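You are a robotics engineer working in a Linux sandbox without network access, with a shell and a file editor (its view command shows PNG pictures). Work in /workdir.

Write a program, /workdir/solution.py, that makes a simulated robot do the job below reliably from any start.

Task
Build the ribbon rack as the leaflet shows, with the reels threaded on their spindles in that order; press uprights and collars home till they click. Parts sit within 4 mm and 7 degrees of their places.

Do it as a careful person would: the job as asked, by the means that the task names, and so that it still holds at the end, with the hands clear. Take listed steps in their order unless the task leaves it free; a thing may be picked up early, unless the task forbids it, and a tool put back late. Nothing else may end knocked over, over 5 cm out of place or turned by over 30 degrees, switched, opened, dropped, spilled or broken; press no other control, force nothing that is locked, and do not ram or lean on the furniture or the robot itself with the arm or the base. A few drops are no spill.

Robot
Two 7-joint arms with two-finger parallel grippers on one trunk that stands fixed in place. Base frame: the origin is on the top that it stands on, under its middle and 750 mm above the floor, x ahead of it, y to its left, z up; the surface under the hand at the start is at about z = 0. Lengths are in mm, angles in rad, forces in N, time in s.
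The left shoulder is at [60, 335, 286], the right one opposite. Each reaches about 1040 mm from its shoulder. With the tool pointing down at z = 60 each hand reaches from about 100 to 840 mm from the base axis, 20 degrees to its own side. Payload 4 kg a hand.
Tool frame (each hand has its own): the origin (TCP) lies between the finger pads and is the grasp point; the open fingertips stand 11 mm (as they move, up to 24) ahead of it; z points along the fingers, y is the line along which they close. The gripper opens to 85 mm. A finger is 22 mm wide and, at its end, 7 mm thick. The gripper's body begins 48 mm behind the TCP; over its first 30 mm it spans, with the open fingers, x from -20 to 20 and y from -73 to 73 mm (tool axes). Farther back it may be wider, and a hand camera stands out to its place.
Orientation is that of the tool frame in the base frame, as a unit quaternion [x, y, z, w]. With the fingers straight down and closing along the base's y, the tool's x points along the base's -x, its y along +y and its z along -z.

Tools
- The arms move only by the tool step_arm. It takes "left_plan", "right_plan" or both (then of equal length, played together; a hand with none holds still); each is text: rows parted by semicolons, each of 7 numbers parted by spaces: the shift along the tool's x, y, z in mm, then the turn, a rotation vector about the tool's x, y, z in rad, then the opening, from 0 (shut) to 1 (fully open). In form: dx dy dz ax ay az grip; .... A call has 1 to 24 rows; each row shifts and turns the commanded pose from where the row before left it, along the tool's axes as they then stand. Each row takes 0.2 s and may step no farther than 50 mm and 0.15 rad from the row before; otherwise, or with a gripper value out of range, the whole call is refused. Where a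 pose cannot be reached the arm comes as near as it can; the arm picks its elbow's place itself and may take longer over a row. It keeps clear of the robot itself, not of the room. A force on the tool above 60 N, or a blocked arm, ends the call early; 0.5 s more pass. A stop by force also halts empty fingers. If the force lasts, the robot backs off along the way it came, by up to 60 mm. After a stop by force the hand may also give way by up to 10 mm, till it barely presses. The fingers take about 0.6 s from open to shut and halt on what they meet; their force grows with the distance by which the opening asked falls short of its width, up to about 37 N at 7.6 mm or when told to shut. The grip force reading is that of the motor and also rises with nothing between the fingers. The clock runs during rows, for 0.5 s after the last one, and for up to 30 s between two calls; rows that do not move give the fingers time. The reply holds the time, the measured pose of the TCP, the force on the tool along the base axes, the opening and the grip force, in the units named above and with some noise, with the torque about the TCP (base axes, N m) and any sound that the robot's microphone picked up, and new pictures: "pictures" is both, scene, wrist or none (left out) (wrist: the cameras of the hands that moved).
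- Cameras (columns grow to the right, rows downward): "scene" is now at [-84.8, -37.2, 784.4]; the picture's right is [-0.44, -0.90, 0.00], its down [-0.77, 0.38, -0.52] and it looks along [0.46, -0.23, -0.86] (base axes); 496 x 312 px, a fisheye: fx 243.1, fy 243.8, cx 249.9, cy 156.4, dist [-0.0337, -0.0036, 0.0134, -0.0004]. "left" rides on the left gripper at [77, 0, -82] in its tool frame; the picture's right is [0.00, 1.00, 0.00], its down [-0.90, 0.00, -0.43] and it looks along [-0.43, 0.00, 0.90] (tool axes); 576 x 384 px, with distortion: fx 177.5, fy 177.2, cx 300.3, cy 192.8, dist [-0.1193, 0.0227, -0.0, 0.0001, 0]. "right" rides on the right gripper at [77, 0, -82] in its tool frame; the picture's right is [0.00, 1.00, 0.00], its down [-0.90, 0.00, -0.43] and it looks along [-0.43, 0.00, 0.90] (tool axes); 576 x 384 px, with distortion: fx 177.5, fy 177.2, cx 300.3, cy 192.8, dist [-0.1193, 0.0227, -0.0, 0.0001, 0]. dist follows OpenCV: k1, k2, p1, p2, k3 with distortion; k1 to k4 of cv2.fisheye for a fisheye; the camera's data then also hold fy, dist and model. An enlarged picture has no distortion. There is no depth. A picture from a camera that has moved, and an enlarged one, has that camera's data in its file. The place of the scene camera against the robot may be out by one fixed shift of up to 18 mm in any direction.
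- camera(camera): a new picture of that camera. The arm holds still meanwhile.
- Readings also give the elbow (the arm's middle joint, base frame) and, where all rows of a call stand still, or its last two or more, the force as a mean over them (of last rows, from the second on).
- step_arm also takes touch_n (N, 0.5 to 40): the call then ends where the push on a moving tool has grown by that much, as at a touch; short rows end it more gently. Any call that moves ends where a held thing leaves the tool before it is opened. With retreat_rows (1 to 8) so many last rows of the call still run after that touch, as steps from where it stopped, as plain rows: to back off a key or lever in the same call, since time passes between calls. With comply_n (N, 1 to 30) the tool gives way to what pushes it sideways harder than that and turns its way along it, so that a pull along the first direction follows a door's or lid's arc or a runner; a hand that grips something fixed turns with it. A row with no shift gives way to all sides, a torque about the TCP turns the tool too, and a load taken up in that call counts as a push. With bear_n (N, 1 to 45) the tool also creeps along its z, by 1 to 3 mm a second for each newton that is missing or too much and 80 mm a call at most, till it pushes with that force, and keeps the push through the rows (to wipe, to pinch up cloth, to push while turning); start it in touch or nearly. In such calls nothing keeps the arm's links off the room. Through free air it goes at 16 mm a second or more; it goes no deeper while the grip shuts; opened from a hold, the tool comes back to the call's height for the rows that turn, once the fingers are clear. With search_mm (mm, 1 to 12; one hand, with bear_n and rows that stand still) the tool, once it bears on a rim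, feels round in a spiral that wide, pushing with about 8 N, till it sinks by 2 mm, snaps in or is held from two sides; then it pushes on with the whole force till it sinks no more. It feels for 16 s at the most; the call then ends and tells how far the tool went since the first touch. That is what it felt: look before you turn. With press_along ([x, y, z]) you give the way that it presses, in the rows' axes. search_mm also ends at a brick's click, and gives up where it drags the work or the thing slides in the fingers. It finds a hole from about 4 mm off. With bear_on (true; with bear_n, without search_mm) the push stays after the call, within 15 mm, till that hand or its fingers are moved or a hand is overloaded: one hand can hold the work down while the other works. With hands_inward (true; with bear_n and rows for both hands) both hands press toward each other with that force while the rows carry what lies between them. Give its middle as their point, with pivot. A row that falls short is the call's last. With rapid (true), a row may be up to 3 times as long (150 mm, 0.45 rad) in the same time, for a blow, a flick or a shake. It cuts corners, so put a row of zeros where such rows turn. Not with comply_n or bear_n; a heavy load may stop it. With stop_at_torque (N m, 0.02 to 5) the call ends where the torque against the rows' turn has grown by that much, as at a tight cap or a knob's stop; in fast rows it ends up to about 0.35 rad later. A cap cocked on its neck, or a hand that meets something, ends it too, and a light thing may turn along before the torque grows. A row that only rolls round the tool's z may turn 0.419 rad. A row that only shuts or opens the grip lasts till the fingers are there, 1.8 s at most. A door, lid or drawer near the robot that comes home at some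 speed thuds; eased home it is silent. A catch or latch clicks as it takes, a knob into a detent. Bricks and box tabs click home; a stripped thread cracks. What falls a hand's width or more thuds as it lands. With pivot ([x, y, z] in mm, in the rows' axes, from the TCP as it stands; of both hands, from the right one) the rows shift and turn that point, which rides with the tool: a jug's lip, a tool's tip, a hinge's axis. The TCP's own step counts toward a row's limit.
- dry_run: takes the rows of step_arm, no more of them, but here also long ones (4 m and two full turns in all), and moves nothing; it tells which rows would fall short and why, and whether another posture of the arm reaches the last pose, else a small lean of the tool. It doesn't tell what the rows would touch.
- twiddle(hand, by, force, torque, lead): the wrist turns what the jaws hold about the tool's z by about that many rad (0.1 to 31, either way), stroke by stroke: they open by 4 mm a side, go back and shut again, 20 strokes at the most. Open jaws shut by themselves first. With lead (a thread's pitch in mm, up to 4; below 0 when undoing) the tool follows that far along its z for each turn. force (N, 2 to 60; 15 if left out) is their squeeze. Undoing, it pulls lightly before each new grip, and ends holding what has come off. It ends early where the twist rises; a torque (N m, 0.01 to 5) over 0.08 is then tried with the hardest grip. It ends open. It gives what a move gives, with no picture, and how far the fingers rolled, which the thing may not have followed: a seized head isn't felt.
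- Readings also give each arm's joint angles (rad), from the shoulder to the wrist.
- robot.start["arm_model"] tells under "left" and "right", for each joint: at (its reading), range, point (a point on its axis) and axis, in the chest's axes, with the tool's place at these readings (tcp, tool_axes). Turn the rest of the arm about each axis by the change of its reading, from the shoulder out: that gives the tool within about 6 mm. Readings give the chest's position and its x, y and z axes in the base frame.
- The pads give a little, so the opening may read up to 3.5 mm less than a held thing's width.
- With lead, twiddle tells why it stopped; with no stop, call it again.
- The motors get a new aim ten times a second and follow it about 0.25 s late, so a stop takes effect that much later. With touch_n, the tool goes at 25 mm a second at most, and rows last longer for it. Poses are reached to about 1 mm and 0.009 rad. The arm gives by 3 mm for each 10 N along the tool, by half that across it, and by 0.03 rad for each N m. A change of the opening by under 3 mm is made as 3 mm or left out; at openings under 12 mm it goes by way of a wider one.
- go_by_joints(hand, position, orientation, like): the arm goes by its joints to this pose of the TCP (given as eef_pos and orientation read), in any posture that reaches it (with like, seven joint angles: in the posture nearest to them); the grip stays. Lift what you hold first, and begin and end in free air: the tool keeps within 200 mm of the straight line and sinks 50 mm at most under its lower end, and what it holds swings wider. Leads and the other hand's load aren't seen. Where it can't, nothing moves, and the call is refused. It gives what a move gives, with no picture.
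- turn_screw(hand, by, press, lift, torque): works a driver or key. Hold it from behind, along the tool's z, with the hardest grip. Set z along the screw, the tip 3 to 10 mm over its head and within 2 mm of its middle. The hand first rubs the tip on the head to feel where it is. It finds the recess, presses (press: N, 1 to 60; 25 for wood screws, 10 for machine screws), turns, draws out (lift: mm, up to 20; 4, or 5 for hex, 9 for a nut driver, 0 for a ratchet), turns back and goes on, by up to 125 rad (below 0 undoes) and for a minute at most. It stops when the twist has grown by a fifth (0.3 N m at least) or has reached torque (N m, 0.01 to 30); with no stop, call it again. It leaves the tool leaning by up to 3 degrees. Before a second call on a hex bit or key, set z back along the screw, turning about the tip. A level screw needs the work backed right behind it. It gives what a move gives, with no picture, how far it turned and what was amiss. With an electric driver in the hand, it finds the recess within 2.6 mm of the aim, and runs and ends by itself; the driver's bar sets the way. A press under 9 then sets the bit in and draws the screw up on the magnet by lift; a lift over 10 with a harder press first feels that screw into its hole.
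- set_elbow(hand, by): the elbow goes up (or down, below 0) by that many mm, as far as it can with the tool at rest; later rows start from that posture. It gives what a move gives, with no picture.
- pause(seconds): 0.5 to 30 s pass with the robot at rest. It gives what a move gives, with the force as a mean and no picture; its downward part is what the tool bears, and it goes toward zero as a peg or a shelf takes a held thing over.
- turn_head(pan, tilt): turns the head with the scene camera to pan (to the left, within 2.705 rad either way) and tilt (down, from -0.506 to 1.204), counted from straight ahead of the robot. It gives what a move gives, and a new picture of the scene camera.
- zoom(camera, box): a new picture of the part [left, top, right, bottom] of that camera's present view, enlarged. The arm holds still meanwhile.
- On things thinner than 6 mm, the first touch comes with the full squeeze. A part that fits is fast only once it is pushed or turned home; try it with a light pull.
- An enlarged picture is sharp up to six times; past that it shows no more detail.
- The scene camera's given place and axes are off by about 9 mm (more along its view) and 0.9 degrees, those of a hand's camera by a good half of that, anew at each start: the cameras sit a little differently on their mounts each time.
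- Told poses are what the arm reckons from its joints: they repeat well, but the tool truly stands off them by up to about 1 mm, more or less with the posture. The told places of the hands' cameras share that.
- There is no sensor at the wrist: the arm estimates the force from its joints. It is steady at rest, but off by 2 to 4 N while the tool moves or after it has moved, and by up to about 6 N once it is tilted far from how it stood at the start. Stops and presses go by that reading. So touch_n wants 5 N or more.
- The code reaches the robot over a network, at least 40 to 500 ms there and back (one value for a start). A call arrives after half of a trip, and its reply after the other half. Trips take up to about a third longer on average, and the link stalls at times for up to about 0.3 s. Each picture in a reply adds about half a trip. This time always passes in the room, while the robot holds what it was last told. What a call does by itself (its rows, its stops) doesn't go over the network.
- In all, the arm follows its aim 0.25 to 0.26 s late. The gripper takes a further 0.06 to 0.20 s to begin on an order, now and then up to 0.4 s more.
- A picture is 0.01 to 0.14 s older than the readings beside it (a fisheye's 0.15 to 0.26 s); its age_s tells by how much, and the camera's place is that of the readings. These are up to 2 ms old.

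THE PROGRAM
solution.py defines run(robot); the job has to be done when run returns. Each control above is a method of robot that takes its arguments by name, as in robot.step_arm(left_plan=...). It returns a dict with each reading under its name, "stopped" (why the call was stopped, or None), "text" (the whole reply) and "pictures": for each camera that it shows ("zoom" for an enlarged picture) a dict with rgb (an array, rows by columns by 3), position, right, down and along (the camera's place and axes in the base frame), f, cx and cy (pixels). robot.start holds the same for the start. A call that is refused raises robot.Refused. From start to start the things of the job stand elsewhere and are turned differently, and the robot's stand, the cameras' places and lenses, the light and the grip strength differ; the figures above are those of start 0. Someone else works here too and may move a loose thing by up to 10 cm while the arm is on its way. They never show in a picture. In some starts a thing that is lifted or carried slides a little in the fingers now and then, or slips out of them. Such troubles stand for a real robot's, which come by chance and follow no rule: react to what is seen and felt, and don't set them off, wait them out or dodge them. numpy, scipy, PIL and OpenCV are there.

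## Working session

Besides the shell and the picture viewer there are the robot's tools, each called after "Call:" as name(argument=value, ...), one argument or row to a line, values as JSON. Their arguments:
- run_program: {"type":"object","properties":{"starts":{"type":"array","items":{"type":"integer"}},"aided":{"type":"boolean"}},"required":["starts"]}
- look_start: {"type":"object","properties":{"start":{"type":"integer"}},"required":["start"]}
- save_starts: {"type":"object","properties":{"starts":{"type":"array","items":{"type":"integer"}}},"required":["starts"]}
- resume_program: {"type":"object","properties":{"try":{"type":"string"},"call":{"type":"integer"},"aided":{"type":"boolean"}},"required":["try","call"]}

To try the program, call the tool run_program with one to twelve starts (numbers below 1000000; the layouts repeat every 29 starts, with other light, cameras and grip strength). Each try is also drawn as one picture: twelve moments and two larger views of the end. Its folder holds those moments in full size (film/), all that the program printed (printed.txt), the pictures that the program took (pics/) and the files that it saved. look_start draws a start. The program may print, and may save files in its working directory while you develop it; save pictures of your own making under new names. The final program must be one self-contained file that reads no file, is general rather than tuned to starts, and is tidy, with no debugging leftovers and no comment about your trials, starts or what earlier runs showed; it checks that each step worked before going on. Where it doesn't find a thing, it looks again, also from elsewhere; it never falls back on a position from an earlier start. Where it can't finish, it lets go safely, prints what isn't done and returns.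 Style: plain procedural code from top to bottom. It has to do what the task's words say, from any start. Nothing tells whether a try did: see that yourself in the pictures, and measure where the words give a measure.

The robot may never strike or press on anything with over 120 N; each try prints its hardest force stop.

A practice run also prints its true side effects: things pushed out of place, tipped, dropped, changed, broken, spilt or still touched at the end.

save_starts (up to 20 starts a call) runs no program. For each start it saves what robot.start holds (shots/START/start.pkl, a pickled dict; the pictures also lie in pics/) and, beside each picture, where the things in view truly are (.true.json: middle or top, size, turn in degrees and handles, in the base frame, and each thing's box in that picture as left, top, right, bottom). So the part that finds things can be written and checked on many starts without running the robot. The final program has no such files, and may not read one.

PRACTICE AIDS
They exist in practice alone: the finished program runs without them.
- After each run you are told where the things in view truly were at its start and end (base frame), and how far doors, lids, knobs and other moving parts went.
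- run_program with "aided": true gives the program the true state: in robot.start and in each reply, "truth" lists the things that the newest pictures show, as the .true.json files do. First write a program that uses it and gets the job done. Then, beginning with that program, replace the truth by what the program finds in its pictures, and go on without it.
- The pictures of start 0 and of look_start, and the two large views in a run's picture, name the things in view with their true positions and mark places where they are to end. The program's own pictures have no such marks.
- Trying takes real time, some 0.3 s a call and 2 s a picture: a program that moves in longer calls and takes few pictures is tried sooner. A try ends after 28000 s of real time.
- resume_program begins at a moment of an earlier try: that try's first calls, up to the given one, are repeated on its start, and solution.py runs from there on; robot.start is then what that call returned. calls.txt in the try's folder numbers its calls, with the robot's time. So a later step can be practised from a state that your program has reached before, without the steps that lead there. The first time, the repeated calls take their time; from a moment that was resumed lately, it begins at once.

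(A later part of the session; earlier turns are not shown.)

```bash
cd /workdir; cat src/c_vision.py src/d_look.py
```

```text
# ---------------------------------------------------------------- pictures and model fitting

def camera_of(picture):
    axes = Rotation.from_matrix(np.array([picture['right'], picture['down'], picture['along']]).T).as_matrix()
    return pose(picture['position'], axes)


def eye_pose(view):
    return view['told'] @ HANDS[view['hand']]['correction']


def pixels(view, points):
    local = placed(inverse(eye_pose(view)), points)
    return local[..., :2] / np.maximum(local[..., 2:], 1) * view['f'] + view['centre']


def snap(hand, points, margin=12.0):
    """An enlarged picture of these points from where the hand stands."""
    state = HANDS[hand]
    lens = state['lens']
    local = placed(inverse(tool_pose(hand) @ state['mount'] @ state['correction']), np.reshape(points, (-1, 3)))
    depth = np.maximum(local[:, 2:], 20)
    rays = np.clip(np.vstack([(local[:, :2] - margin) / depth, (local[:, :2] + margin) / depth]), (-1.7, -1.2), (1.7, 1.2))
    low, high = rays.min(0), rays.max(0)
    corners = np.array([low, high, (low[0], high[1]), (high[0], low[1])])
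    r2 = (corners ** 2).sum(1, keepdims=True)
    spots = corners * (1 + lens['dist'][0] * r2 + lens['dist'][1] * r2 ** 2) * lens['f'] + (lens['cx'], lens['cy'])
    size = np.array(lens['rgb'].shape[1::-1])
    first = np.clip(spots.min(0), 0, size - 40)
    last = np.clip(spots.max(0), first + 40, size)
    picture = STATE['robot'].zoom(camera=hand, box=[int(v) for v in (*first, *np.ceil(last))])['pictures']['zoom']
    return view_of(hand, picture, tool_pose(hand), float(reading(hand, 'gripper_width')))


def view_of(hand, picture, tool, opening):
    rgb = np.asarray(picture['rgb'], np.float32)
    return {'hand': hand, 'rgb': cv2.GaussianBlur(rgb, (0, 0), 0.8), 'told': camera_of(picture), 'f': picture['f'],
            'centre': np.array([picture['cx'], picture['cy']]), 'tool': tool, 'opening': round(float(opening))}


def suited(view, part):
    """The view as it shows the part best: from afar, the shiny bar stands out by how brassy each pixel is."""
    distance = gap(eye_pose(view), part['pose'])[0]
    if part['kind'] != 'bar' or distance < 340:
        return view
    if 'brass' not in view:
        _, green, blue = cv2.split(view['rgb'])
        highlight = cv2.getStructuringElement(cv2.MORPH_ELLIPSE, (2 * round(2.2 * view['f'] / distance) + 1,) * 2)
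        brass = cv2.morphologyEx((green - blue) / (green + blue + 40), cv2.MORPH_CLOSE, highlight)
        view['brass'] = cv2.merge([100 + 80 * brass] * 3)
    return dict(view, rgb=view['brass'])


def outline_of(part):
    """Corners of the box round a part."""
    return placed(part['pose'], block(*np.c_[part['shape']['low'], part['shape']['high']].ravel()))


def sample(image, spots):
    flat = spots.reshape(-1, 2).astype(np.float32)
    rows = -(-len(flat) // 1024)
    grid = np.resize(flat, (rows, 1024, 2))
    values = cv2.remap(image, grid, None, cv2.INTER_LINEAR, borderMode=cv2.BORDER_REPLICATE)
    return values.reshape(rows * 1024, -1)[:len(flat)].reshape(*spots.shape[:-1], -1)


def in_sight(view, points, but=None):
    """Which points lie in the picture and are hidden neither by the hand nor by a known part."""
    eye, spots = eye_pose(view)[:3, 3], pixels(view, points)
    seen = ((spots > 4) & (spots < np.array(view['rgb'].shape[1::-1]) - 5)).all(1)
    blockers = [(fingers_shape(view['opening']), view['tool'], 1.5)]
    blockers += [(part['shape'], part['pose'], -0.3) for part in PARTS.values() if part['name'] != but]
    for shape, frame, grow in blockers:
        if seen.any():
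            seen[seen] = ~hidden_by(shape, frame, points[seen], eye, grow)
    return seen


@lru_cache(maxsize=None)
def fingers_shape(opening):
    return make_shape(hand_shape(opening)['pieces'][:8], spacing=0)


def edges_from(eye, shape, frame):
    """Edge samples of the shape, in its own axes, that face the eye."""
    local = placed(inverse(frame), eye)
    edges = [shape['edges']]
    for radius, z0, z1 in shape['rods']:
        if np.hypot(*local[:2]) > 1.5 * radius:
            half = np.arccos(radius / np.hypot(*local[:2]))
            for bearing in np.arctan2(local[1], local[0]) + np.array([-half, half]):
                x, y = radius * np.cos(bearing), radius * np.sin(bearing)
                edges.append(line((x, y, z0), (x, y, z1), 3.0))
    edges = np.vstack(edges)
    across = np.linalg.norm(np.cross(unit(local - edges[:, :3]), edges[:, 3:]), axis=1) > 0.25
    return edges[across & ~hidden_by(shape, frame, placed(frame, edges[:, :3]), eye, -0.7)]


def edges_in(view, part, frame):
    """Edge samples of the part, in its own axes, that the view would show with the part at this pose."""
    edges = edges_from(eye_pose(view)[:3, 3], part['shape'], frame)
    return edges[in_sight(view, placed(frame, edges[:, :3]), part['name'])]


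def edge_offsets(view, points, directions, reach):
    """For each edge sample: its pixel, its normal, how far along that the picture has an edge, and how clear that is."""
    spots = pixels(view, points)
    along = unit(pixels(view, points + 0.1 * directions) - spots)
    normal = along[:, ::-1] * (-1, 1)
    steps = np.arange(-reach - 1.5, reach + 1.6, 0.5)
    probes = (spots[:, None, None] + steps[:, None, None] * normal[:, None, None]
              + np.arange(-2, 3)[:, None] * along[:, None, None])
    profile = sample(view['rgb'], probes).mean(2)
    slope = np.linalg.norm(profile[:, 2:] - profile[:, :-2], axis=2) * 11 / np.sqrt(profile.mean((1, 2))[:, None] + 8)
    before, here, after, steps = slope[:, :-2], slope[:, 1:-1], slope[:, 2:], steps[2:-2]
    merit = np.where((here >= before) & (here > after), np.sqrt(here) * np.exp(-(steps / reach) ** 2), 0)
    best = np.arange(len(points)), merit.argmax(1)
    offset = steps[best[1]] + 0.25 * (before[best] - after[best]) / (before[best] - 2 * here[best] + after[best] - 1e-9)
    clear = np.where(merit[best] > 0, np.clip((here[best] - 2) / 8, 0, 1), 0)
    return spots, normal, np.where(clear > 0, offset, 0), clear


def edge_terms(view, part, frame, edges, reach):
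    """For each edge sample: its offset (px), weight, slope against a small move of the part, and clearness."""
    eye = eye_pose(view)
    points = placed(frame, edges[:, :3])
    local = placed(inverse(eye), points)
    reach = float(np.clip(reach * view['f'] / np.median(local[:, 2]), 2.0, 24.0))
    _, normal, offset, clear = edge_offsets(view, points, edges[:, 3:] @ frame[:3, :3].T, reach)
    slope = view['f'] / local[:, 2:] * np.c_[normal, -(normal * local[:, :2]).sum(1) / local[:, 2]] @ eye[:3, :3].T
    weight = clear / (1 + (offset / (0.35 * reach)) ** 2) ** 2
    return offset, weight, np.c_[slope, np.cross(points - frame[:3, 3], slope)], clear


def chroma(hue, saturation):
    return saturation * np.exp(1j * np.radians(hue))


def colour_match(rgb, colour):
    hsv = cv2.cvtColor(rgb.reshape(-1, 1, 3) / 255, cv2.COLOR_RGB2HSV).reshape(rgb.shape)
    return np.exp(-np.abs((chroma(hsv[..., 0], hsv[..., 1]) - chroma(*COLOURS[colour][:2])) / 0.25) ** 2)


def colour_share(part, views, frames):
    """For each of these poses of threaded reels: how well the views show every reel's colour where that would be."""
    reels, shown, agreed = THREADED[part['kind']], 1.0, 0.0
    for view, colour in product(views, reels):
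        heights = reel_seat(colour)[2, 3] + 1 + np.array([[-0.25], [0.25]]) * reel_width(colour)
        eyes = np.einsum('nij,ni->nj', frames[:, :3, :3], eye_pose(view)[:3, 3] - frames[:, :3, 3]) - heights.mean() * Z
        bearings = np.arctan2(eyes[:, 1], eyes[:, 0])[:, None, None] + np.array([-0.9, 0, 0.9])
        local = np.stack(np.broadcast_arrays(26 * np.cos(bearings), 26 * np.sin(bearings), heights), -1).reshape(-1, 6, 3)
        spots = pixels(view, local @ frames[:, :3, :3].transpose(0, 2, 1) + frames[:, None, :3, 3])
        weight = ((spots > 0) & (spots < view['rgb'].shape[1::-1])).all(-1) * (1 - unit(eyes)[:, 2:] ** 2) / len(reels)
        agreed += (weight * colour_match(sample(view['rgb'], spots), colour)).sum(1)
        shown += weight.sum(1)
    return agreed / shown


def nudged(frame, move):
    return pose(frame[:3, 3] + move[:3], turn(move[3:]) @ frame[:3, :3])


def jolted(part, frames, count, shift, degrees):
    """So many poses of the part, each one of these with a random jolt about its middle."""
    random, middle = np.random.default_rng(0), pose(middle_of(part['shape']))
    frames = np.resize(frames, (count, 4, 4)) @ middle
    frames[:, :3, :3] = Rotation.from_rotvec(random.normal(0, np.radians(degrees), (count, 3))).as_matrix() @ frames[:, :3, :3]
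    frames[:, :3, 3] += random.normal(0, shift, (count, 3))
    return frames @ inverse(middle)


def move_between(start, end):
    return np.r_[end[:3, 3] - start[:3, 3], turn_of(end[:3, :3] @ start[:3, :3].T)]


def freedom(shift, degrees, axes=np.eye(3), pivot=(0, 0, 0)):
    """How firmly a fit holds to its first guess: the spread along and about these axes, at a pivot off the origin."""
    spread = np.r_[np.broadcast_to(shift, 3), np.radians(np.broadcast_to(degrees, 3))]
    lever = np.eye(6)
    lever[:3, 3:] = np.cross(np.eye(3), pivot).T
    scaled = np.kron(np.eye(2), axes.T) @ lever / spread[:, None]
    return scaled.T @ scaled


def fit(part, views, firm, reach=4.0, guess=None):
    """Fits the part's edges to the views. Returns its pose and the share of its edges that the pictures bear out."""
    guess = part['pose'] if guess is None else guess
    frame, shown, slack = guess, [], 1.1 if part['kind'] in THREADED else 0.5
    for i, now in enumerate(np.r_[np.geomspace(reach, slack + 0.1, 7), slack + 0.1]):
        if i % 3 == 0:
            shown = [(suited(view, part), edges_in(view, part, frame)) for view in views]
            shown = [(view, edges) for view, edges in shown if len(edges) > 7]
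        normal = firm.copy()
        pull = -firm @ move_between(guess, frame)
        agreed = []
        for view, edges in shown:
            offset, weight, slope, clear = edge_terms(view, part, frame, edges, now)
            weight = weight * 0.5 * min(1.0, 0.8 / now)
            normal += slope.T @ (slope * weight[:, None])
            pull += slope.T @ (offset * weight)
            allowed = np.maximum(1.2, slack * np.linalg.norm(slope[:, :3], axis=1))
            agreed.append(np.minimum(1, 2 * clear) / (1 + np.abs(offset / allowed) ** 4))
        if not agreed:
            return guess, 0.0
        frame = nudged(frame, np.linalg.solve(normal, pull))
    return frame, float(np.concatenate(agreed).mean())


def edge_field(image, blur):
    """For each pixel the doubled direction of its colour edge, up to 1 long, smeared over blur pixels."""
    soft = np.sqrt(image + 8) * 22
    dx, dy = cv2.Sobel(soft, cv2.CV_32F, 1, 0) / 8, cv2.Sobel(soft, cv2.CV_32F, 0, 1) / 8
    xx, yy, xy = (dx * dx).sum(2), (dy * dy).sum(2), (dx * dy).sum(2)
    field = np.dstack([xx - yy, 2 * xy]) / (xx + yy + 40)[..., None]
    return cv2.GaussianBlur(field, (0, 0), blur)


def across_doubled(along):
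    """What the edge field holds on edges that run along these directions."""
    return np.stack([along[..., 1] ** 2 - along[..., 0] ** 2, -2 * along[..., 0] * along[..., 1]], -1)


def distinct(part, frames, count, apart):
    """The first so many of these poses of the part that lie this far apart."""
    marks, chosen = (part['shape']['low'], part['shape']['high']), []
    for frame in frames:
        if len(chosen) < count and all(np.abs(placed(frame, marks) - placed(other, marks)).max() > apart for other in chosen):
            chosen.append(frame)
    return chosen


def best_guesses(part, views, guesses, blur=1.5, count=3, apart=4.0):
    """Of many poses close to the part's, the few whose edges agree best with the views."""
    guesses = np.reshape(guesses, (-1, 4, 4))
    score = np.zeros(len(guesses))
    for view in views:
        edges = edges_in(view, part, part['pose'])
        if len(edges) < 8:
            continue
        edges = edges[::-(-len(edges) // 150)]
        scale = view['f'] / np.linalg.norm(placed(part['pose'], edges[:, :3].mean(0)) - eye_pose(view)[:3, 3])
        field = edge_field(suited(view, part)['rgb'], max(1.0, blur * scale))
        points = edges[:, :3] @ guesses[:, :3, :3].transpose(0, 2, 1) + guesses[:, None, :3, 3]
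        spots = pixels(view, points)
        along = unit(pixels(view, points + 0.1 * edges[:, 3:] @ guesses[:, :3, :3].transpose(0, 2, 1)) - spots)
        score += (sample(field, spots) * across_doubled(along)).sum(2).mean(1)
    return distinct(part, guesses[np.argsort(-score)[:400]], count, apart)


def best_fit(part, views, firm, guesses, reach=3.0):
    return max((fit(part, views, firm, reach, guess) for guess in guesses), key=lambda found: found[1])


def near(frame, reach=8.0, step=2.0, yaws=(0,), heights=(0,)):
    """The pose, shifted and turned about the vertical in small steps."""
    steps = np.arange(-reach, reach + 0.1, step)
    turned = [nudged(frame, np.radians([0, 0, 0, 0, 0, yaw])) for yaw in yaws]
    return [shifted(each, (x, y, z)) for each in turned for x in steps for y in steps for z in heights]


def line_of_sight(view, part):
    """The step towards the camera that raises the part by 1 mm."""
    ray = eye_pose(view)[:3, 3] - placed(part['pose'], middle_of(part['shape']))
    return ray / ray[2]


def look_alikes(part, ray):
    """Poses of a loose part that differ in height, slant or end for end, and look much the same along the ray."""
    middle, leans = pose(middle_of(part['shape'])), np.linspace(-0.6, 0.6, 11)
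    frame = part['pose'] @ middle
    if abs(frame[2, 2]) < 0.7:
        flips = (pose(), spun(X, 180)) if part['kind'] == 'spindle' else (pose(),)
        turned = [pointed(each, each[:3, 2] + lean * ray) @ flip for each in near(frame, 0, 1, range(-6, 7, 3))
                  for lean in np.linspace(-0.18, 0.18, 7) for flip in flips]
        leaned = [each @ pose((0, 0, z)) for each in turned for z in range(-36, 37, 3)]
    else:
        top = pose(part['shape']['high'] * Z)
        leaned = [pointed(frame @ top, (x, y, 1)) @ inverse(pivot) for x in leans for y in leans for pivot in (top, pose())]
    slides = np.array([pose(up * ray) for up in range(-8, 25, 4)])
    return (slides[:, None] @ np.array(leaned) @ inverse(middle)).reshape(-1, 4, 4)


def above_ground(part, frames):
    """At which of these poses the part's core lies clear of the table and of the large things."""
    shape = part['shape']
    core = middle_of(shape) + np.linspace(-0.4, 0.4, 9)[:, None] * (shape['high'] - shape['low']) * Z
    points = (core @ frames[:, :3, :3].transpose(0, 2, 1) + frames[:, None, :3, 3]).reshape(-1, 3)
    clear = points[:, 2] > -1
    for other in PARTS.values():
        if other['kind'] in ('tray', 'mat', 'base', 'rack'):
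            clear &= distances_to(other, points) > -1
    return clear.reshape(len(frames), -1).all(1)


def fit_loose(part, views, ray):
    """Fits a part whose height and slant are hardly known. Returns its pose and the share borne out."""
    guesses, fits = look_alikes(part, ray), [(part['pose'], 0.0)]
    for rough in best_guesses(part, views, guesses[above_ground(part, guesses)], 1.5, 8, 4):
        for guess in best_guesses(part, views, near(rough, 3, 1.5, (-1, 0, 1), (-3, 0, 3)), 0.8, 1):
            fits.append(fit(part, views, freedom(6, 6), 3.0, guess))
    return max(fits, key=lambda found: found[1] * above_ground(part, found[0][None])[0])


def fit_camera(hand, part, views):
    """Fits the camera's true place on the hand, and the pose of a part on the table. Returns whether the views agree."""
    guess, sightings = part['pose'], []
    for view in views:
        guesses = best_guesses(part, [view], near(guess, 18, 2, (-1.5, 0, 1.5), (-12, -8, -4, 0, 4, 8, 12)), count=6, apart=3)
        frame, share = best_fit(part, [view], freedom(20, 3), guesses)
        if share > 0.8:
            sightings.append((view['told'], inverse(eye_pose(view)) @ frame))
    if len(sightings) < 4:
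        return False

    def misfit(move):
        frame, correction = nudged(guess, move[:6]), nudged(np.eye(4), move[6:])
        errors = [move_between(frame, told @ correction @ seen) / np.repeat((0.4, 0.005), 3) for told, seen in sightings]
        return np.concatenate(errors + [move / (30, 30, 0.1, 1e-4, 1e-4, 1, 4, 4, 4, 0.006, 0.006, 0.006)])

    best = least_squares(misfit, np.zeros(12), loss='soft_l1', x_scale='jac')
    part['pose'], HANDS[hand]['correction'] = nudged(guess, best.x[:6]), nudged(np.eye(4), best.x[6:])
    return np.sqrt(np.mean(best.fun ** 2)) < 2
# ---------------------------------------------------------------- looking

def lookout(point, distance, yaw, slant=0.0, pitch=0.0):
    """The tool's pose at which the camera sees the point at this distance, slant degrees towards the fingers."""
    frame, slant = downward(yaw, pitch), np.radians(slant)
    return shifted(frame, point - placed(frame, (77 - distance * np.sin(slant), 0, distance * np.cos(slant) - 82)))


def snap_part(hand, part, margin=14.0):
    """An enlarged picture of as much of the part as the hand's camera can see from where it stands."""
    state = HANDS[hand]
    wide = dict(view_of(hand, state['lens'], tool_pose(hand), reading(hand, 'gripper_width')), told=tool_pose(hand) @ state['mount'])
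    edges = edges_in(wide, part, part['pose'])
    return snap(hand, placed(part['pose'], edges[:, :3]) if len(edges) > 20 else outline_of(part), margin)


def calibrate(hand):
    """Looks at the base from all round to learn how the camera truly sits on the hand."""
    base, side = PARTS['base'], 1 if hand == 'left' else -1
    middle, views = placed(base['pose'], (0, 0, BASE_TOP)), []
    for yaw, distance, slant in ((0, 330, 8), (0, 215, 8), (90, 235, 8), (180, 215, 8), (180, 330, 8), (250, 280, 8),
                                 (135, 290, 0), (45, 290, 0), (90, 350, 0), (215, 350, 0)):
        goal = lookout(middle, distance, side * yaw, slant)
        if clearance([goal], 85) > 18 and travel(hand, goal):
            views.append(snap(hand, outline_of(base), 14))
            if len(views) >= 6 and fit_camera(hand, base, views):
                return
    if not fit_camera(hand, base, views):
        raise Trouble(f'the {hand} camera does not see the base well')


def heights_of(part, frame):
    """How high each point of the part's skin lies above the large things; a step close beside it does not count."""
    skin = placed(frame, part['shape']['skin'])
    return skin[:, 2] - np.min([ground_under(skin + (x, y, 0)) for x, y in ((2, 0), (-2, 0), (0, 2), (0, -2))], 0)


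def resting(part, frame, ray):
    """The pose at which the part would rest on the large things, found by tilting it and sliding it along the ray."""
    for _ in range(3):
        skin = placed(frame, part['shape']['skin'])
        middle = skin.mean(0)
        ways = np.array([unit(frame[:3, 2] * (1, 1, 0))] if part['kind'] != 'upright' and abs(frame[2, 2]) < 0.7 else [X, Y])
        lifts = np.c_[np.ones(len(skin)), (skin - middle) @ ways.T]
        move = linprog(np.eye(len(ways) + 1)[0], -lifts, heights_of(part, frame), bounds=[(None, None)] + [(-0.1, 0.1)] * len(ways)).x
        frame = pose(middle + move[0] * ray, turn(np.cross(move[1:] @ ways, Z))) @ pose(-middle) @ frame
    return frame


def proof_for(part):
    """The share of the part's edges that has to show. Loose reels stray, and the bar hardly shows against its seat."""
    return GOOD_FIT - 0.12 * (part['kind'] in OPEN_ROLLS or (part['kind'] == 'bar' and part['on'] is not None))


def refit(part, views, reach=8.0):
    """Fits a resting part anew, close to where it is thought to be. Returns its pose and the share borne out."""
    kind, frame = part['kind'], part['pose']
    if not is_small(part):
        firm = freedom((20, 20, 0.5), (0.15, 0.15, 10))
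        guesses = near(frame, reach, 2 + reach / 60, np.arange(-reach / 4, reach / 4 + 1, 2))
    elif kind == 'upright' and part['on'] is not None:
        firm, guesses = freedom((10, 10, 1), (0.01, 0.01, 5)), near(frame, reach, yaws=(-2, 0, 2))
    elif part['on'] is PARTS['tray'] and kind != 'bar':
        firm, leans = freedom((0.7, 0.7, 0.01), 2), np.linspace(-0.05, 0.05, 11)
        guesses = [pointed(frame, (x, y, 1)) for x in leans for y in leans]
    else:
        reach, most = (14, 6) if part['on'] is None and kind in ('spindle', 'bar') else (reach, 2)      # these may have rolled
        firm, guesses = freedom((10, 10, 3), (4, 4, 5)), near(frame, reach, yaws=range(-most, most + 1, 2), heights=(-4, 0, 4))
    frame, share = best_fit(part, views, firm, [frame] + best_guesses(part, views, guesses))
    if part['shape']['rods'] and kind != 'collar' and abs(frame[2, 2]) < 0.7:
        frame, share = best_fit(part, views, firm, [frame @ pose((0, 0, z)) for z in (0, -9, -6, -3, 3, 6, 9)], 2.0)
    if is_disc(part) or abs(frame[2, 2]) < 0.7:
        ray = np.mean([line_of_sight(view, part) for view in views], 0)
        rest = resting(part, frame, ray) if part['on'] is None else part['pose']
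        rest, rest_share = fit(part, views, freedom((10, 10, 0.2), (0.15, 0.15, 5)), 3.0, rest)
        still_seated = part['on'] is not None and rest_share > proof_for(part) + 0.04
        if still_seated or (rest_share > share - 0.1 and rest[2, 3] > frame[2, 3] - 12):
            return rest, rest_share
        if part['on'] is None:
            frame = shifted(frame, max(0, -heights_of(part, frame).min()) * ray)
    return frame, share


def check_part(part, views):
    """Whether the views show the part about where it is thought to be; if so, its pose is put right.

    A part that is hard to see from here, but is found in its place time and again, needs less and less proof.
    """
    frame, share = refit(part, views)
    if share < proof_for(part) - 0.1 * part['doubts']:
        part['doubts'] = min(3, part['doubts'] + 1)
        return False
    move_part(part, frame)
    part['doubts'] = 0
    return True


def fit_held(part, view, slide):
    """Fits a held part that has slid by about so much along its axis, and may have swung or cocked in the fingers."""
    tool, guess = view['tool'], part['pose'] @ pose((0, 0, slide))
    pad = tool @ pose((0, 0, fingertip(grip_width(part)) - 10))
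    across = unit(np.cross(Y, part['in_hand'][:3, 2]))
    square = {'upright': 0.01, 'spindle': 0.6, 'bar': 0.6}.get(part['kind'], 4)
    cocks = [spun(across, angle) for angle in (range(-9, 10, 3) if square > 1 else [0])]
    slips = np.array([pad @ pose((x, 0, z)) @ spun(Y, angle) for x in range(-10, 11, 2) for z in range(-6, 17, 2)
                      for angle in range(-24, 25, 3)])[:, None] @ np.array(cocks) @ inverse(pad) @ guess
    firm = freedom((4, 0.7, 4), (square, 5, square), tool[:3, :3], pad[:3, 3] - guess[:3, 3])
    return best_fit(part, [view], firm, [guess] + best_guesses(dict(part, pose=guess), [view], slips, 1.0, 5, 3), 2.0)


def check_held(hand):
    """Measures how the part lies in the fingers. Returns whether that worked."""
    part = HANDS[hand]['held']
    frame, share = fit_held(part, snap_part(hand, part, 10), 0)
    if share < 0.8 and part['shape']['rods'] and not is_disc(part):
        view = snap_part(hand, part, 40)
        slid = max((fit_held(part, view, slide) for slide in range(-64, 65, 16)), key=lambda found: found[1])
        frame, share = slid if slid[1] > share + 0.05 else (frame, share)
    if share < (0.76 if part['kind'] in ROLLS else GOOD_FIT - 0.1):
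        return False
    part['pose'], part['in_hand'] = frame, inverse(tool_pose(hand)) @ frame
    return True
```

```bash
cd /workdir; cat src/da_survey.py src/db_search.py
```

```text
# ---------------------------------------------------------------- finding things

def on_plane(view, spots, height):
    """Where the rays through these pixels meet the level plane at this height."""
    eye = eye_pose(view)
    rays = np.c_[(np.reshape(spots, (-1, 2)) - view['centre']) / view['f'], np.ones(np.size(spots) // 2)] @ eye[:3, :3].T
    return eye[:3, 3] + rays * (height - eye[2, 3]) / np.minimum(rays[:, 2:], -0.2)


def matches(view, shape, turns, height, scale, count, apart):
    """The best matches of the shape's outline from above, turned in each of these ways, at this height in the view."""
    rows, columns = view['rgb'].shape[:2]
    corners = on_plane(view, [(0, 0), (columns, 0), (0, rows), (columns, rows)], height)[:, :2]
    low, high = np.maximum(corners.min(0), WORK_AREA[0]), np.minimum(corners.max(0), WORK_AREA[1])
    grid = np.stack(np.meshgrid(np.arange(low[0], high[0], scale), np.arange(low[1], high[1], scale), height), -1)[:, :, 0]
    few = grid[::4, ::4]
    seen = in_sight(view, few.reshape(-1, 3)).reshape(few.shape[:2]).astype(np.float32)
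    field = edge_field(sample(view['rgb'], pixels(view, grid)), 1.0) * cv2.resize(seen, grid.shape[1::-1])[..., None]
    best, best_turn = np.full(grid.shape[:2], -1.0, np.float32), np.zeros(grid.shape[:2], int)
    for i, frame in enumerate(turns):
        edges = edges_from(1e4 * Z, shape, frame)
        spots = np.round(placed(frame, edges[:, :3])[:, :2] / scale).astype(int)
        along = unit(edges[:, 3:] @ frame[:2, :3].T)
        half = np.abs(spots).max(0)
        kernel = np.zeros((*(2 * half[::-1] + 1), 2), np.float32)
        np.add.at(kernel, tuple((spots + half).T[::-1]), across_doubled(along) / len(edges))
        score = sum(cv2.filter2D(field[..., k], -1, kernel[..., k], borderType=cv2.BORDER_CONSTANT) for k in (0, 1))
        best_turn[score > best] = i
        best = np.maximum(best, score)
    size = 2 * int(apart / scale) + 1
    peaks = np.argwhere(best >= cv2.dilate(best, np.ones((size, size))))
    peaks = peaks[np.argsort(-best[tuple(peaks.T)])[:count]]
    return [(float(best[r, c]), shifted(turns[best_turn[r, c]], grid[r, c] * (1, 1, 0))) for r, c in peaks]


def find_flat(kind, views, height, yaws, spins=(0,)):
    """Adds the best match for a large flat thing that lies apart from the known ones. Returns the view that shows it."""
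    found = [(0.55, None, None)]
    for view in views:
        for _, frame in matches(view, shape_of(kind), [spun(Z, yaw) for yaw in yaws], height, 3.0, 4, 30):
            for spin in spins if all(gap(frame, part['pose'])[0] > 150 for part in PARTS.values()) else ():
                part = new_part(kind, kind, frame @ spun(Z, spin))
                part['pose'], share = fit(part, [view], freedom((20, 20, 8), (1, 1, 5)), 6.0)
                seen = len(edges_in(view, part, part['pose'])) / len(part['shape']['edges'])
                found.append((share * seen ** 0.3, view, part['pose']))
    _, view, frame = max(found, key=lambda each: each[0])
    if view is not None:
        if kind == 'base':
            strips = [placed(frame, line((-70, y, BASE_TOP + 1), (70, y, BASE_TOP + 1))[:, :3]) for y in (-82, 82)]
            front, back = (np.median(sample(view['rgb'], pixels(view, strip)), axis=0) for strip in strips)
            frame = frame if front[1] / front[0] > back[1] / back[0] else frame @ spun(Z, 180)
        add_part(kind, kind, pose(frame[:3, 3] * (1, 1, 0)) @ spun(Z, yaw_of(frame)))
    return view


def bench_axes():
    """Midway between tray and mat, with x from the tray to the mat."""
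    tray, mat = PARTS['tray']['pose'][:3, 3], PARTS['mat']['pose'][:3, 3]
    return pose((tray + mat) / 2 * (1, 1, 0)) @ spun(Z, np.degrees(np.arctan2(mat[1] - tray[1], mat[0] - tray[0])))


def find_leaflet(views):
    """The leaflet's easel, where there is one, stands between the work and the robot."""
    bench, found = bench_axes(), []
    part = new_part('leaflet', 'leaflet', bench @ pose((0, 220, 0)))
    guesses = [bench @ pose((x, y, 0)) @ spun(Z, yaw)
               for x in range(-150, 151, 6) for y in range(160, 300, 4) for yaw in range(-12, 13, 2)]
    for view in views:
        found.append(best_fit(part, [view], freedom((20, 20, 5), (1, 1, 3)), best_guesses(part, [view], guesses, 4.0, 5, 12), 8.0))
    frame, share = max(found, key=lambda each: each[1])
    if share > 0.45:
        add_part('leaflet', 'leaflet', frame)


def look_down(spot, regions, height=HIGH, margin=0):
    """Pictures of regions (sets of points), taken from above the spot, with the hand at this height or higher."""
    for height in np.arange(height, HIGH + 1, 30):
        goal = lookout(spot[:3, 3], (height + 82) / np.cos(np.radians(9)), yaw_of(spot) - 90, 9)
        stretch = {hand: np.linalg.norm(placed(goal, (0, 0, -309)) - STATE['shoulders'][hand]) for hand in HANDS}
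        for hand in sorted(HANDS, key=lambda hand: abs(stretch[hand] - 560)):
            if stretch[hand] < 730 and clearance([goal], 85) > 20:
                park(other_hand(hand))
                if HANDS[hand]['grip'] < 1:
                    set_opening(hand, 85)
                if travel(hand, goal):
                    return [snap(hand, region, margin) for region in regions]
    return []


def tile(spot, y, width, depth):
    return placed(spot, block(-width / 2, width / 2, y - depth / 2, y + depth / 2, 10, 10))


def find_bench():
    """Finds base, tray, mat and leaflet, from more and more places. Returns the pictures."""
    views = []
    for spots in (((480, -230), (450, 130)), ((560, -80), (330, 60)), ((330, -300), (500, 330))):
        for x, y in spots:
            spot = pose((x, y, 0)) @ spun(Z, 90)
            views += look_down(spot, [tile(spot, 0, 800, 530)])
        for kind, height, most, spins in (('base', BASE_TOP, 180, (0, 180)), ('tray', MAT_TOP, 180, (0, 180)), ('mat', MAT_TOP, 90, (0,))):
            if kind not in PARTS and find_flat(kind, views, height, range(0, most, 2), spins) is None:
                break
        else:
            find_leaflet(views)
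            return views
    raise Trouble('base, tray and mat were not all found')


def look_round(again):
    """Pictures of the bench; each time again from other places, and also of its far corners if a part is missing."""
    x, y = ((0, 0), (70, 40), (-70, -40), (-20, 70))[again % 4]
    spots = [(-360, 0), (-160, 0), (110, 0), (300, 0)]
    spots = [(-380, 200), *spots, (380, 200)] if again and LOST else spots
    spots = [bench_axes() @ pose((along + x, back + y, 0)) for along, back in spots]
    if gap(HANDS['left']['aim'], bench_axes())[0] < gap(HANDS['right']['aim'], bench_axes())[0]:
        spots.reverse()
    return [view for spot in spots for view in look_down(spot, [tile(spot, y, 430, 286) for y in (-110, 110)])]
def settled(part, ray):
    """The part's pose, slid along the line of sight till it rests on the table or on other parts."""
    skin = placed(part['pose'], part['shape']['skin'])

    def free(up):
        moves = [up * ray + (x, y, 0) for x in (0, -4, 4) for y in (0, -4, 4)]
        return skin[:, 2].min() + up > 0 and any(all(distance_to(other, skin + move) > 0 for other in PARTS.values() if other is not part) for move in moves)

    was_free = free(0)
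    for up in np.arange(0, 14, 0.5) * (-1 if was_free else 1):
        if free(up) != was_free:
            return shifted(part['pose'], up * ray)
    return part['pose']


def colour_of(view, part):
    """Hue, saturation and brightness."""
    middle = middle_of(part['shape'])
    points = placed(part['pose'], middle + 0.75 * (part['shape']['skin'] - middle))
    rgb = np.median(sample(view['rgb'], pixels(view, points)), axis=0)
    return cv2.cvtColor(np.float32([[rgb]]) / 255, cv2.COLOR_RGB2HSV)[0, 0]


def colour_gap(colour, kind):
    if kind not in COLOURS:
        return 0.0
    return np.hypot(abs(chroma(*colour[:2]) - chroma(*COLOURS[kind][:2])), 0.4 * (colour[2] - COLOURS[kind][2]))


def has_its_colours(view, part):
    if part['kind'] in THREADED:
        return colour_share(part, [view], part['pose'][None]) > 0.3 or part['pose'][2, 2] > 0.95
    return colour_gap(colour_of(view, part), part['kind']) < 0.3


def sightings(kind, views, on_side, height, count):
    """What may be loose parts of this kind, with their middles at about this height."""
    shape = shape_of(kind)
    sides = (90, -90) if kind == 'upright' else (90,)
    turns = [spun(Z, yaw) @ spun(Y, side) for side in sides for yaw in range(0, 360, 3)] if on_side else [pose()]
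    turns = [each @ pose(-middle_of(shape)) for each in turns]
    top, scale = 0 if on_side else shape['high'][2], 2.5 if kind == 'upright' else 1.5
    rough = [(score, shifted(frame, height * Z), view) for view in views
             for score, frame in matches(view, shape, turns, height + top, scale, count, 20)]
    taken = [placed(part['pose'], middle_of(part['shape'])) for part in PARTS.values() if part['on'] is None and is_small(part)]
    found = []
    for _, frame, view in sorted(rough, key=lambda each: -each[0]):
        middle = placed(frame, middle_of(shape))
        if len(found) < count and all(np.hypot(*(middle - other)[:2]) > 15 for other in taken):
            taken.append(middle)
            part = new_part('sighting', kind, frame)
            ray = line_of_sight(view, part)
            part['pose'], share = fit_loose(part, [view], ray)
            seen = len(edges_in(view, part, part['pose'])) / len(edges_from(eye_pose(view)[:3, 3], shape, part['pose']))
            found.append({'share': share * seen ** 0.2, 'colour': colour_of(view, part), 'ray': ray, 'rough': frame,
                          'part': part, 'view': view})
    return found


def look_closely(part, ray):
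    """Fits a part to two close pictures from either side. Returns whether they bear out its shape and colour."""
    spot = pose(placed(part['pose'], middle_of(part['shape'])) * (1, 1, 0), bench_axes()[:3, :3])
    views = [view for x, y in ((-80, 50), (80, 10)) for view in look_down(spot @ pose((x, y, 0)), [outline_of(part)], 200, 25)]
    if not views:
        return False
    part['pose'] = fit_loose(part, views, ray)[0]
    check_part(part, views)
    merits = [fit(part, [view], freedom(2, 0.5), 2.0)[1] - colour_gap(colour_of(view, part), part['kind']) for view in views]
    return np.mean(merits) > GOOD_FIT - 0.1


def search(kinds, views, on_side, height):
    """Looks for the lost parts of these kinds, which have about the same shape, and tells them apart by colour."""
    lost = [part for part in LOST.values() if part['kind'] in kinds]
    found = sightings(lost[0]['kind'], views, on_side, height, len(lost) + 5) if lost else []
    while lost and found:
        merit = np.array([[each['share'] - colour_gap(each['colour'], part['kind']) for each in found] for part in lost])
        i, j = np.unravel_index(merit.argmax(), merit.shape)
        part, sighting = lost[i], found.pop(j)
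        if merit[i, j] < 0.4:
            break
        if part['kind'] in UPPER_REELS + LOWER_REELS and not on_side:
            top = sighting['part']['pose'] @ pose(sighting['part']['shape']['high'] * Z)
            part['pose'] = top @ pose(-part['shape']['high'] * Z)
            part['pose'] = settled(part, sighting['ray'])
            sure = merit[i, j] > GOOD_FIT and check_part(part, [sighting['view']])
        else:
            part['pose'] = sighting['rough']
            sure = look_closely(part, sighting['ray'])
        if sure:
            find(lost.pop(i), settled(part, sighting['ray']), None)


def edge_volume(views, grid, directions):
    """For each direction and each point of the grid: how well the views bear out an edge there that no known part has."""
    volume = np.zeros((len(directions), *grid.shape[:-1]), np.float32)
    for view in views:
        spots, scale = pixels(view, grid), view['f'] / np.linalg.norm(eye_pose(view)[:3, 3] - grid.mean((0, 1, 2)))
        field = sample(np.pad(edge_field(view['rgb'], 1.5 * scale)[1:-1, 1:-1], ((1, 1), (1, 1), (0, 0))), spots)
        slopes = np.stack([pixels(view, grid + step) - spots for step in np.eye(3)], -1).astype(np.float32)
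        for i, direction in enumerate(directions.astype(np.float32)):
            volume[i] += (field * across_doubled(unit(slopes @ direction))).sum(-1) / len(views)
    points = grid.reshape(-1, 3)
    room = np.min([points[:, 2]] + [distances_to(part, points) for part in PARTS.values()], 0).reshape(grid.shape[:-1])
    return np.where(room < -6, np.float32(-0.3), maximum_filter(volume * (room > 3), (1, 2, 2, 2)))


def tumbled(part):
    """Turns about the part's middle that cover the ways in which it may lean or stand."""
    if part['kind'] == 'upright':
        angles = product(range(0, 360, 8), range(-16, 17, 8), range(-88, 89, 8))
    elif is_disc(part):
        angles = product(range(0, 360, 12), [0], range(0, 91, 10))
    else:
        angles = product(range(0, 360, 6), [0], range(0, 139, 6))
    return [spun(Z, yaw) @ spun(X, pitch) @ spun(Y, lean) @ pose(-middle_of(part['shape'])) for yaw, pitch, lean in angles]


def fallen_guesses(part, views, spot, count):
    """The poses, with the part's middle round this spot, whose edges agree best with the views."""
    step, rim, size = (3.0, 11, (27, 27, 24)) if is_disc(part) else (5.0, 20, (53, 53, 26))
    corner = np.r_[spot[:2] - step * (size[0] // 2), 0]
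    grid = corner + step * (np.moveaxis(np.indices(np.add(size, 2 * rim)), 0, -1) - rim)
    directions = unit(np.array([way for way in product(range(-2, 3), repeat=3) if way > (0, 0, 0) and np.gcd.reduce(way) == 1]))
    volume, found = edge_volume(views, grid, directions), []
    for frame in tumbled(part):
        edges = np.vstack([edges_from(eye_pose(view)[:3, 3] - spot, part['shape'], frame) for view in views])
        edges = edges[np.linspace(0, len(edges) - 1, 70).astype(int)]
        cells = np.round(placed(frame, edges[:, :3]) / step).astype(int) + rim
        ways = np.abs(edges[:, 3:] @ frame[:3, :3].T @ directions.T).argmax(1)
        score = np.zeros(size, np.float32)
        for way, (x, y, z) in zip(ways, cells):
            score += volume[way, x:x + size[0], y:y + size[1], z:z + size[2]]
        found.append((score.max(), shifted(frame, corner + step * np.array(np.unravel_index(score.argmax(), size)))))
    return distinct(part, [frame for _, frame in sorted(found, key=lambda each: -each[0])], count, 14)


def colour_spot(view, colours):
    """How clearly the view shows a patch of these colours that is no known thing, and where that is on the bench."""
    height, size, surround = (0, 10, 1) if len(colours) == 1 else (35, 26, 0)
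    small = cv2.resize(view['rgb'], None, fx=1 / 6, fy=1 / 6, interpolation=cv2.INTER_AREA)
    spots, eye = 6 * np.argwhere(np.ones(small.shape[:2]))[:, ::-1] + 2.5, eye_pose(view)[:3, 3]
    known = [(part['shape'], part['pose']) for part in PARTS.values() if is_small(part) or part['kind'] == 'leaflet']
    known.append((fingers_shape(view['opening']), view['tool']))
    free = ~np.any([hidden_by(*thing, on_plane(view, spots, height), eye, 2) for thing in known], 0).reshape(small.shape[:2])
    blur, score = size * view['f'] / eye[2] / 6, 1.0
    for colour in colours:
        match = colour_match(small, colour) ** 3 * free
        if colour in ('white', 'collar'):
            match *= np.exp(-((small.max(2) / 255 - (colour == 'white') * 0.8 - 0.15) / 0.2) ** 2)
        score *= np.maximum(0, cv2.GaussianBlur(match, (0, 0), blur) - surround * cv2.GaussianBlur(match, (0, 0), 3 * blur))
    return score.max(), on_plane(view, spots[score.argmax()], 30)[0]


def coloured_guesses(part, views, view):
    """The poses of threaded reels, along the line on which this view shows their colours, that suit the views best."""
    spot, reels = colour_spot(view, THREADED[part['kind']])[1], THREADED[part['kind']]
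    middle = np.mean([reel_seat(colour)[:3, 3] for colour in reels], 0)
    frames = [pose(spot + (eye_pose(view)[:3, 3] - spot) * t - middle) for t in np.linspace(0, 0.3, 12)]
    for count, shift, degrees, keep in ((12000, 10, 180, 60), (4000, 6, 10, 30), (3000, 3, 4, 100)):
        frames = jolted(part, frames, count, shift, degrees)
        frames = frames[above_ground(part, frames)]
        frames = frames[np.argsort(-colour_share(part, views, frames))[:keep]]
    return distinct(part, frames, 4, 12)


def fit_fallen(part, views, guesses):
    """Fits a part that may lean or stand anyhow, from rough guesses. Returns its pose and the share borne out."""
    fits = [(part['pose'], 0.0)]
    for guess in guesses:
        closer = best_guesses(dict(part, pose=guess), views, jolted(part, guess, 2000, 3.5, 3))
        frame, share = best_fit(part, views, freedom(6, 6), closer, 4.0)
        seen = sum(len(edges_in(view, part, frame)) for view in views)
        whole = sum(len(edges_from(eye_pose(view)[:3, 3], part['shape'], frame)) for view in views)
        fits.append((frame, share * (seen / whole) ** 0.3))
    return max(fits, key=lambda found: found[1])


def look_about(points):
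    """Three close pictures of these points, from different sides."""
    spot = pose(points.mean(0) * (1, 1, 0), bench_axes()[:3, :3])
    return [view for x, y in ((-85, 30), (0, -50), (85, 30)) for view in look_down(spot @ pose((x, y, 0)), [points], 225, 14)]


def space_round(spot, size):
    return placed(pose(spot * (1, 1, 0), bench_axes()[:3, :3]), block(-size, size, -size, size, 10, 70))


def search_by_colours(part, kinds, views):
    """Looks for a lost spindle with reels, which is of one of these kinds, wherever the views show their colours."""
    def guesses(trial):
        return coloured_guesses(trial, views, max(views, key=lambda view: colour_spot(view, THREADED[trial['kind']])[0]))

    def colours(trial):
        return colour_share(trial, views, trial['pose'][None])[0]

    trials = [new_part(part['name'], kind, pose()) for kind in kinds]
    for trial in trials:
        trial['pose'] = guesses(trial)[0]
    rough = max(trials, key=lambda trial: len(THREADED[trial['kind']]) * (colours(trial) - 0.35))
    views = look_about(space_round(centre_of(rough), 60 if len(kinds) == 1 else 100)) if colours(rough) > 0.35 else []
    if not views:
        return
    for trial in trials:
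        trial['pose'], trial['share'] = fit_fallen(trial, views, [rough['pose']] + guesses(trial))
    best = max(trials, key=lambda trial: len(THREADED[trial['kind']]) * (colours(trial) + trial['share'] - 1.1))
    if best['share'] > proof_for(best) and colours(best) > 0.4:
        part.update(kind=best['kind'], shape=best['shape'])
        find(part, best['pose'], None)
        for colour in OPEN_ROLLS.get(best['kind'], ()):
            del LOST[colour]


def search_near(part, spots):
    """Looks closely round these spots for a lost part that may lean on something or stand on its rim."""
    for spot in spots:
        views = look_about(space_round(spot, 50 if is_disc(part) else 95))
        if len(views) > 1:
            frame, share = fit_fallen(part, views, fallen_guesses(part, views, spot, 12))
            if share > GOOD_FIT and any(has_its_colours(view, dict(part, pose=frame)) for view in views):
                find(part, frame, None)
                return


def colour_spots(views, colour):
    """The few spots at which the views show this colour best."""
    spots = []
    for score, spot in sorted((colour_spot(view, [colour]) for view in views), key=lambda found: -found[0]):
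        if score > 0.05 and all(np.linalg.norm(spot - other) > 30 for other in spots):
            spots.append(spot)
    return spots[:3]


def is_shown(part, views, reach=8.0):
    """Whether the views that see most of the part bear it out; its pose is put right where it has clearly moved."""
    counts = [len(edges_in(view, part, part['pose'])) * view['f'] for view in views]
    for i in np.argsort(counts)[:-4:-1]:
        frame, share = refit(part, [views[i]], reach) if counts[i] > 0.4 * max(counts) else (None, 0)
        if share > proof_for(part) and has_its_colours(views[i], dict(part, pose=frame)):
            corners = outline_of(part)
            if np.abs(outline_of(dict(part, pose=frame)) - corners)[:, :2].max() > 6:
                move_part(part, frame)
            return True
    return False


def search_seats(part, views):
    """Looks for a lost part where it has sat or was to sit: in these views, and then from close by."""
    for close, (on, seat) in product((False, True), part['seats']):
        trial = dict(part, pose=on['pose'] @ seat, on=on)
        vacant = all(gap(trial['pose'], other['pose'])[0] > 8 for other in PARTS.values())
        if vacant and on['name'] in PARTS and not can_roll(on):
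            if is_shown(trial, look_about(outline_of(trial)) if close else views) and gap(trial['pose'], on['pose'] @ seat)[0] < 10:
                find(part, trial['pose'], on)
                return


def take_stock():
    """Looks over the whole bench: which parts are still where they were, and where the others are."""
    views = look_round(STATE['rounds'])
    STATE['rounds'] += 1
    for part in list(PARTS.values()):
        bare = not any(other['on'] is part for other in PARTS.values())
        if part['kind'] in ('base', 'rack', 'tray', 'mat') and not is_shown(part, views):
            is_shown(part, views, 110)
        elif is_small(part) and bare and part['on'] in (None, PARTS['tray'], PARTS.get('rack')) and not is_shown(part, views):
            lose(part)
    for name in ROLLS:
        for member in LOST.pop(name)['members'] if name in LOST and STATE['popped'] else ():
            lose(member)
    for part in list(LOST.values()):
        search_seats(part, views)
    for name, spindle in STATE['spindles'].items():
        kinds = [kind for kind, reels in OPEN_ROLLS.items() if set(reels) <= set(LOST) & set(ROLLS[name])]
        if name in LOST:
            search_by_colours(LOST[name], [name], views)
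        elif spindle['name'] in LOST and kinds:
            search_by_colours(spindle, kinds, views)
    search(['upright'], views, True, 22)
    search(UPPER_REELS + LOWER_REELS, views, False, 18)
    for kind, on_side, height in (('spindle', True, 16), ('bar', True, 15), ('collar', False, 11)):
        search([kind], views, on_side, height)
    for part in list(LOST.values()):
        if is_disc(part):
            search_near(part, colour_spots(views, part['kind']))
        elif part['kind'] not in THREADED and 'taken_from' in part:
            search_near(part, [part['last_seen']])
```

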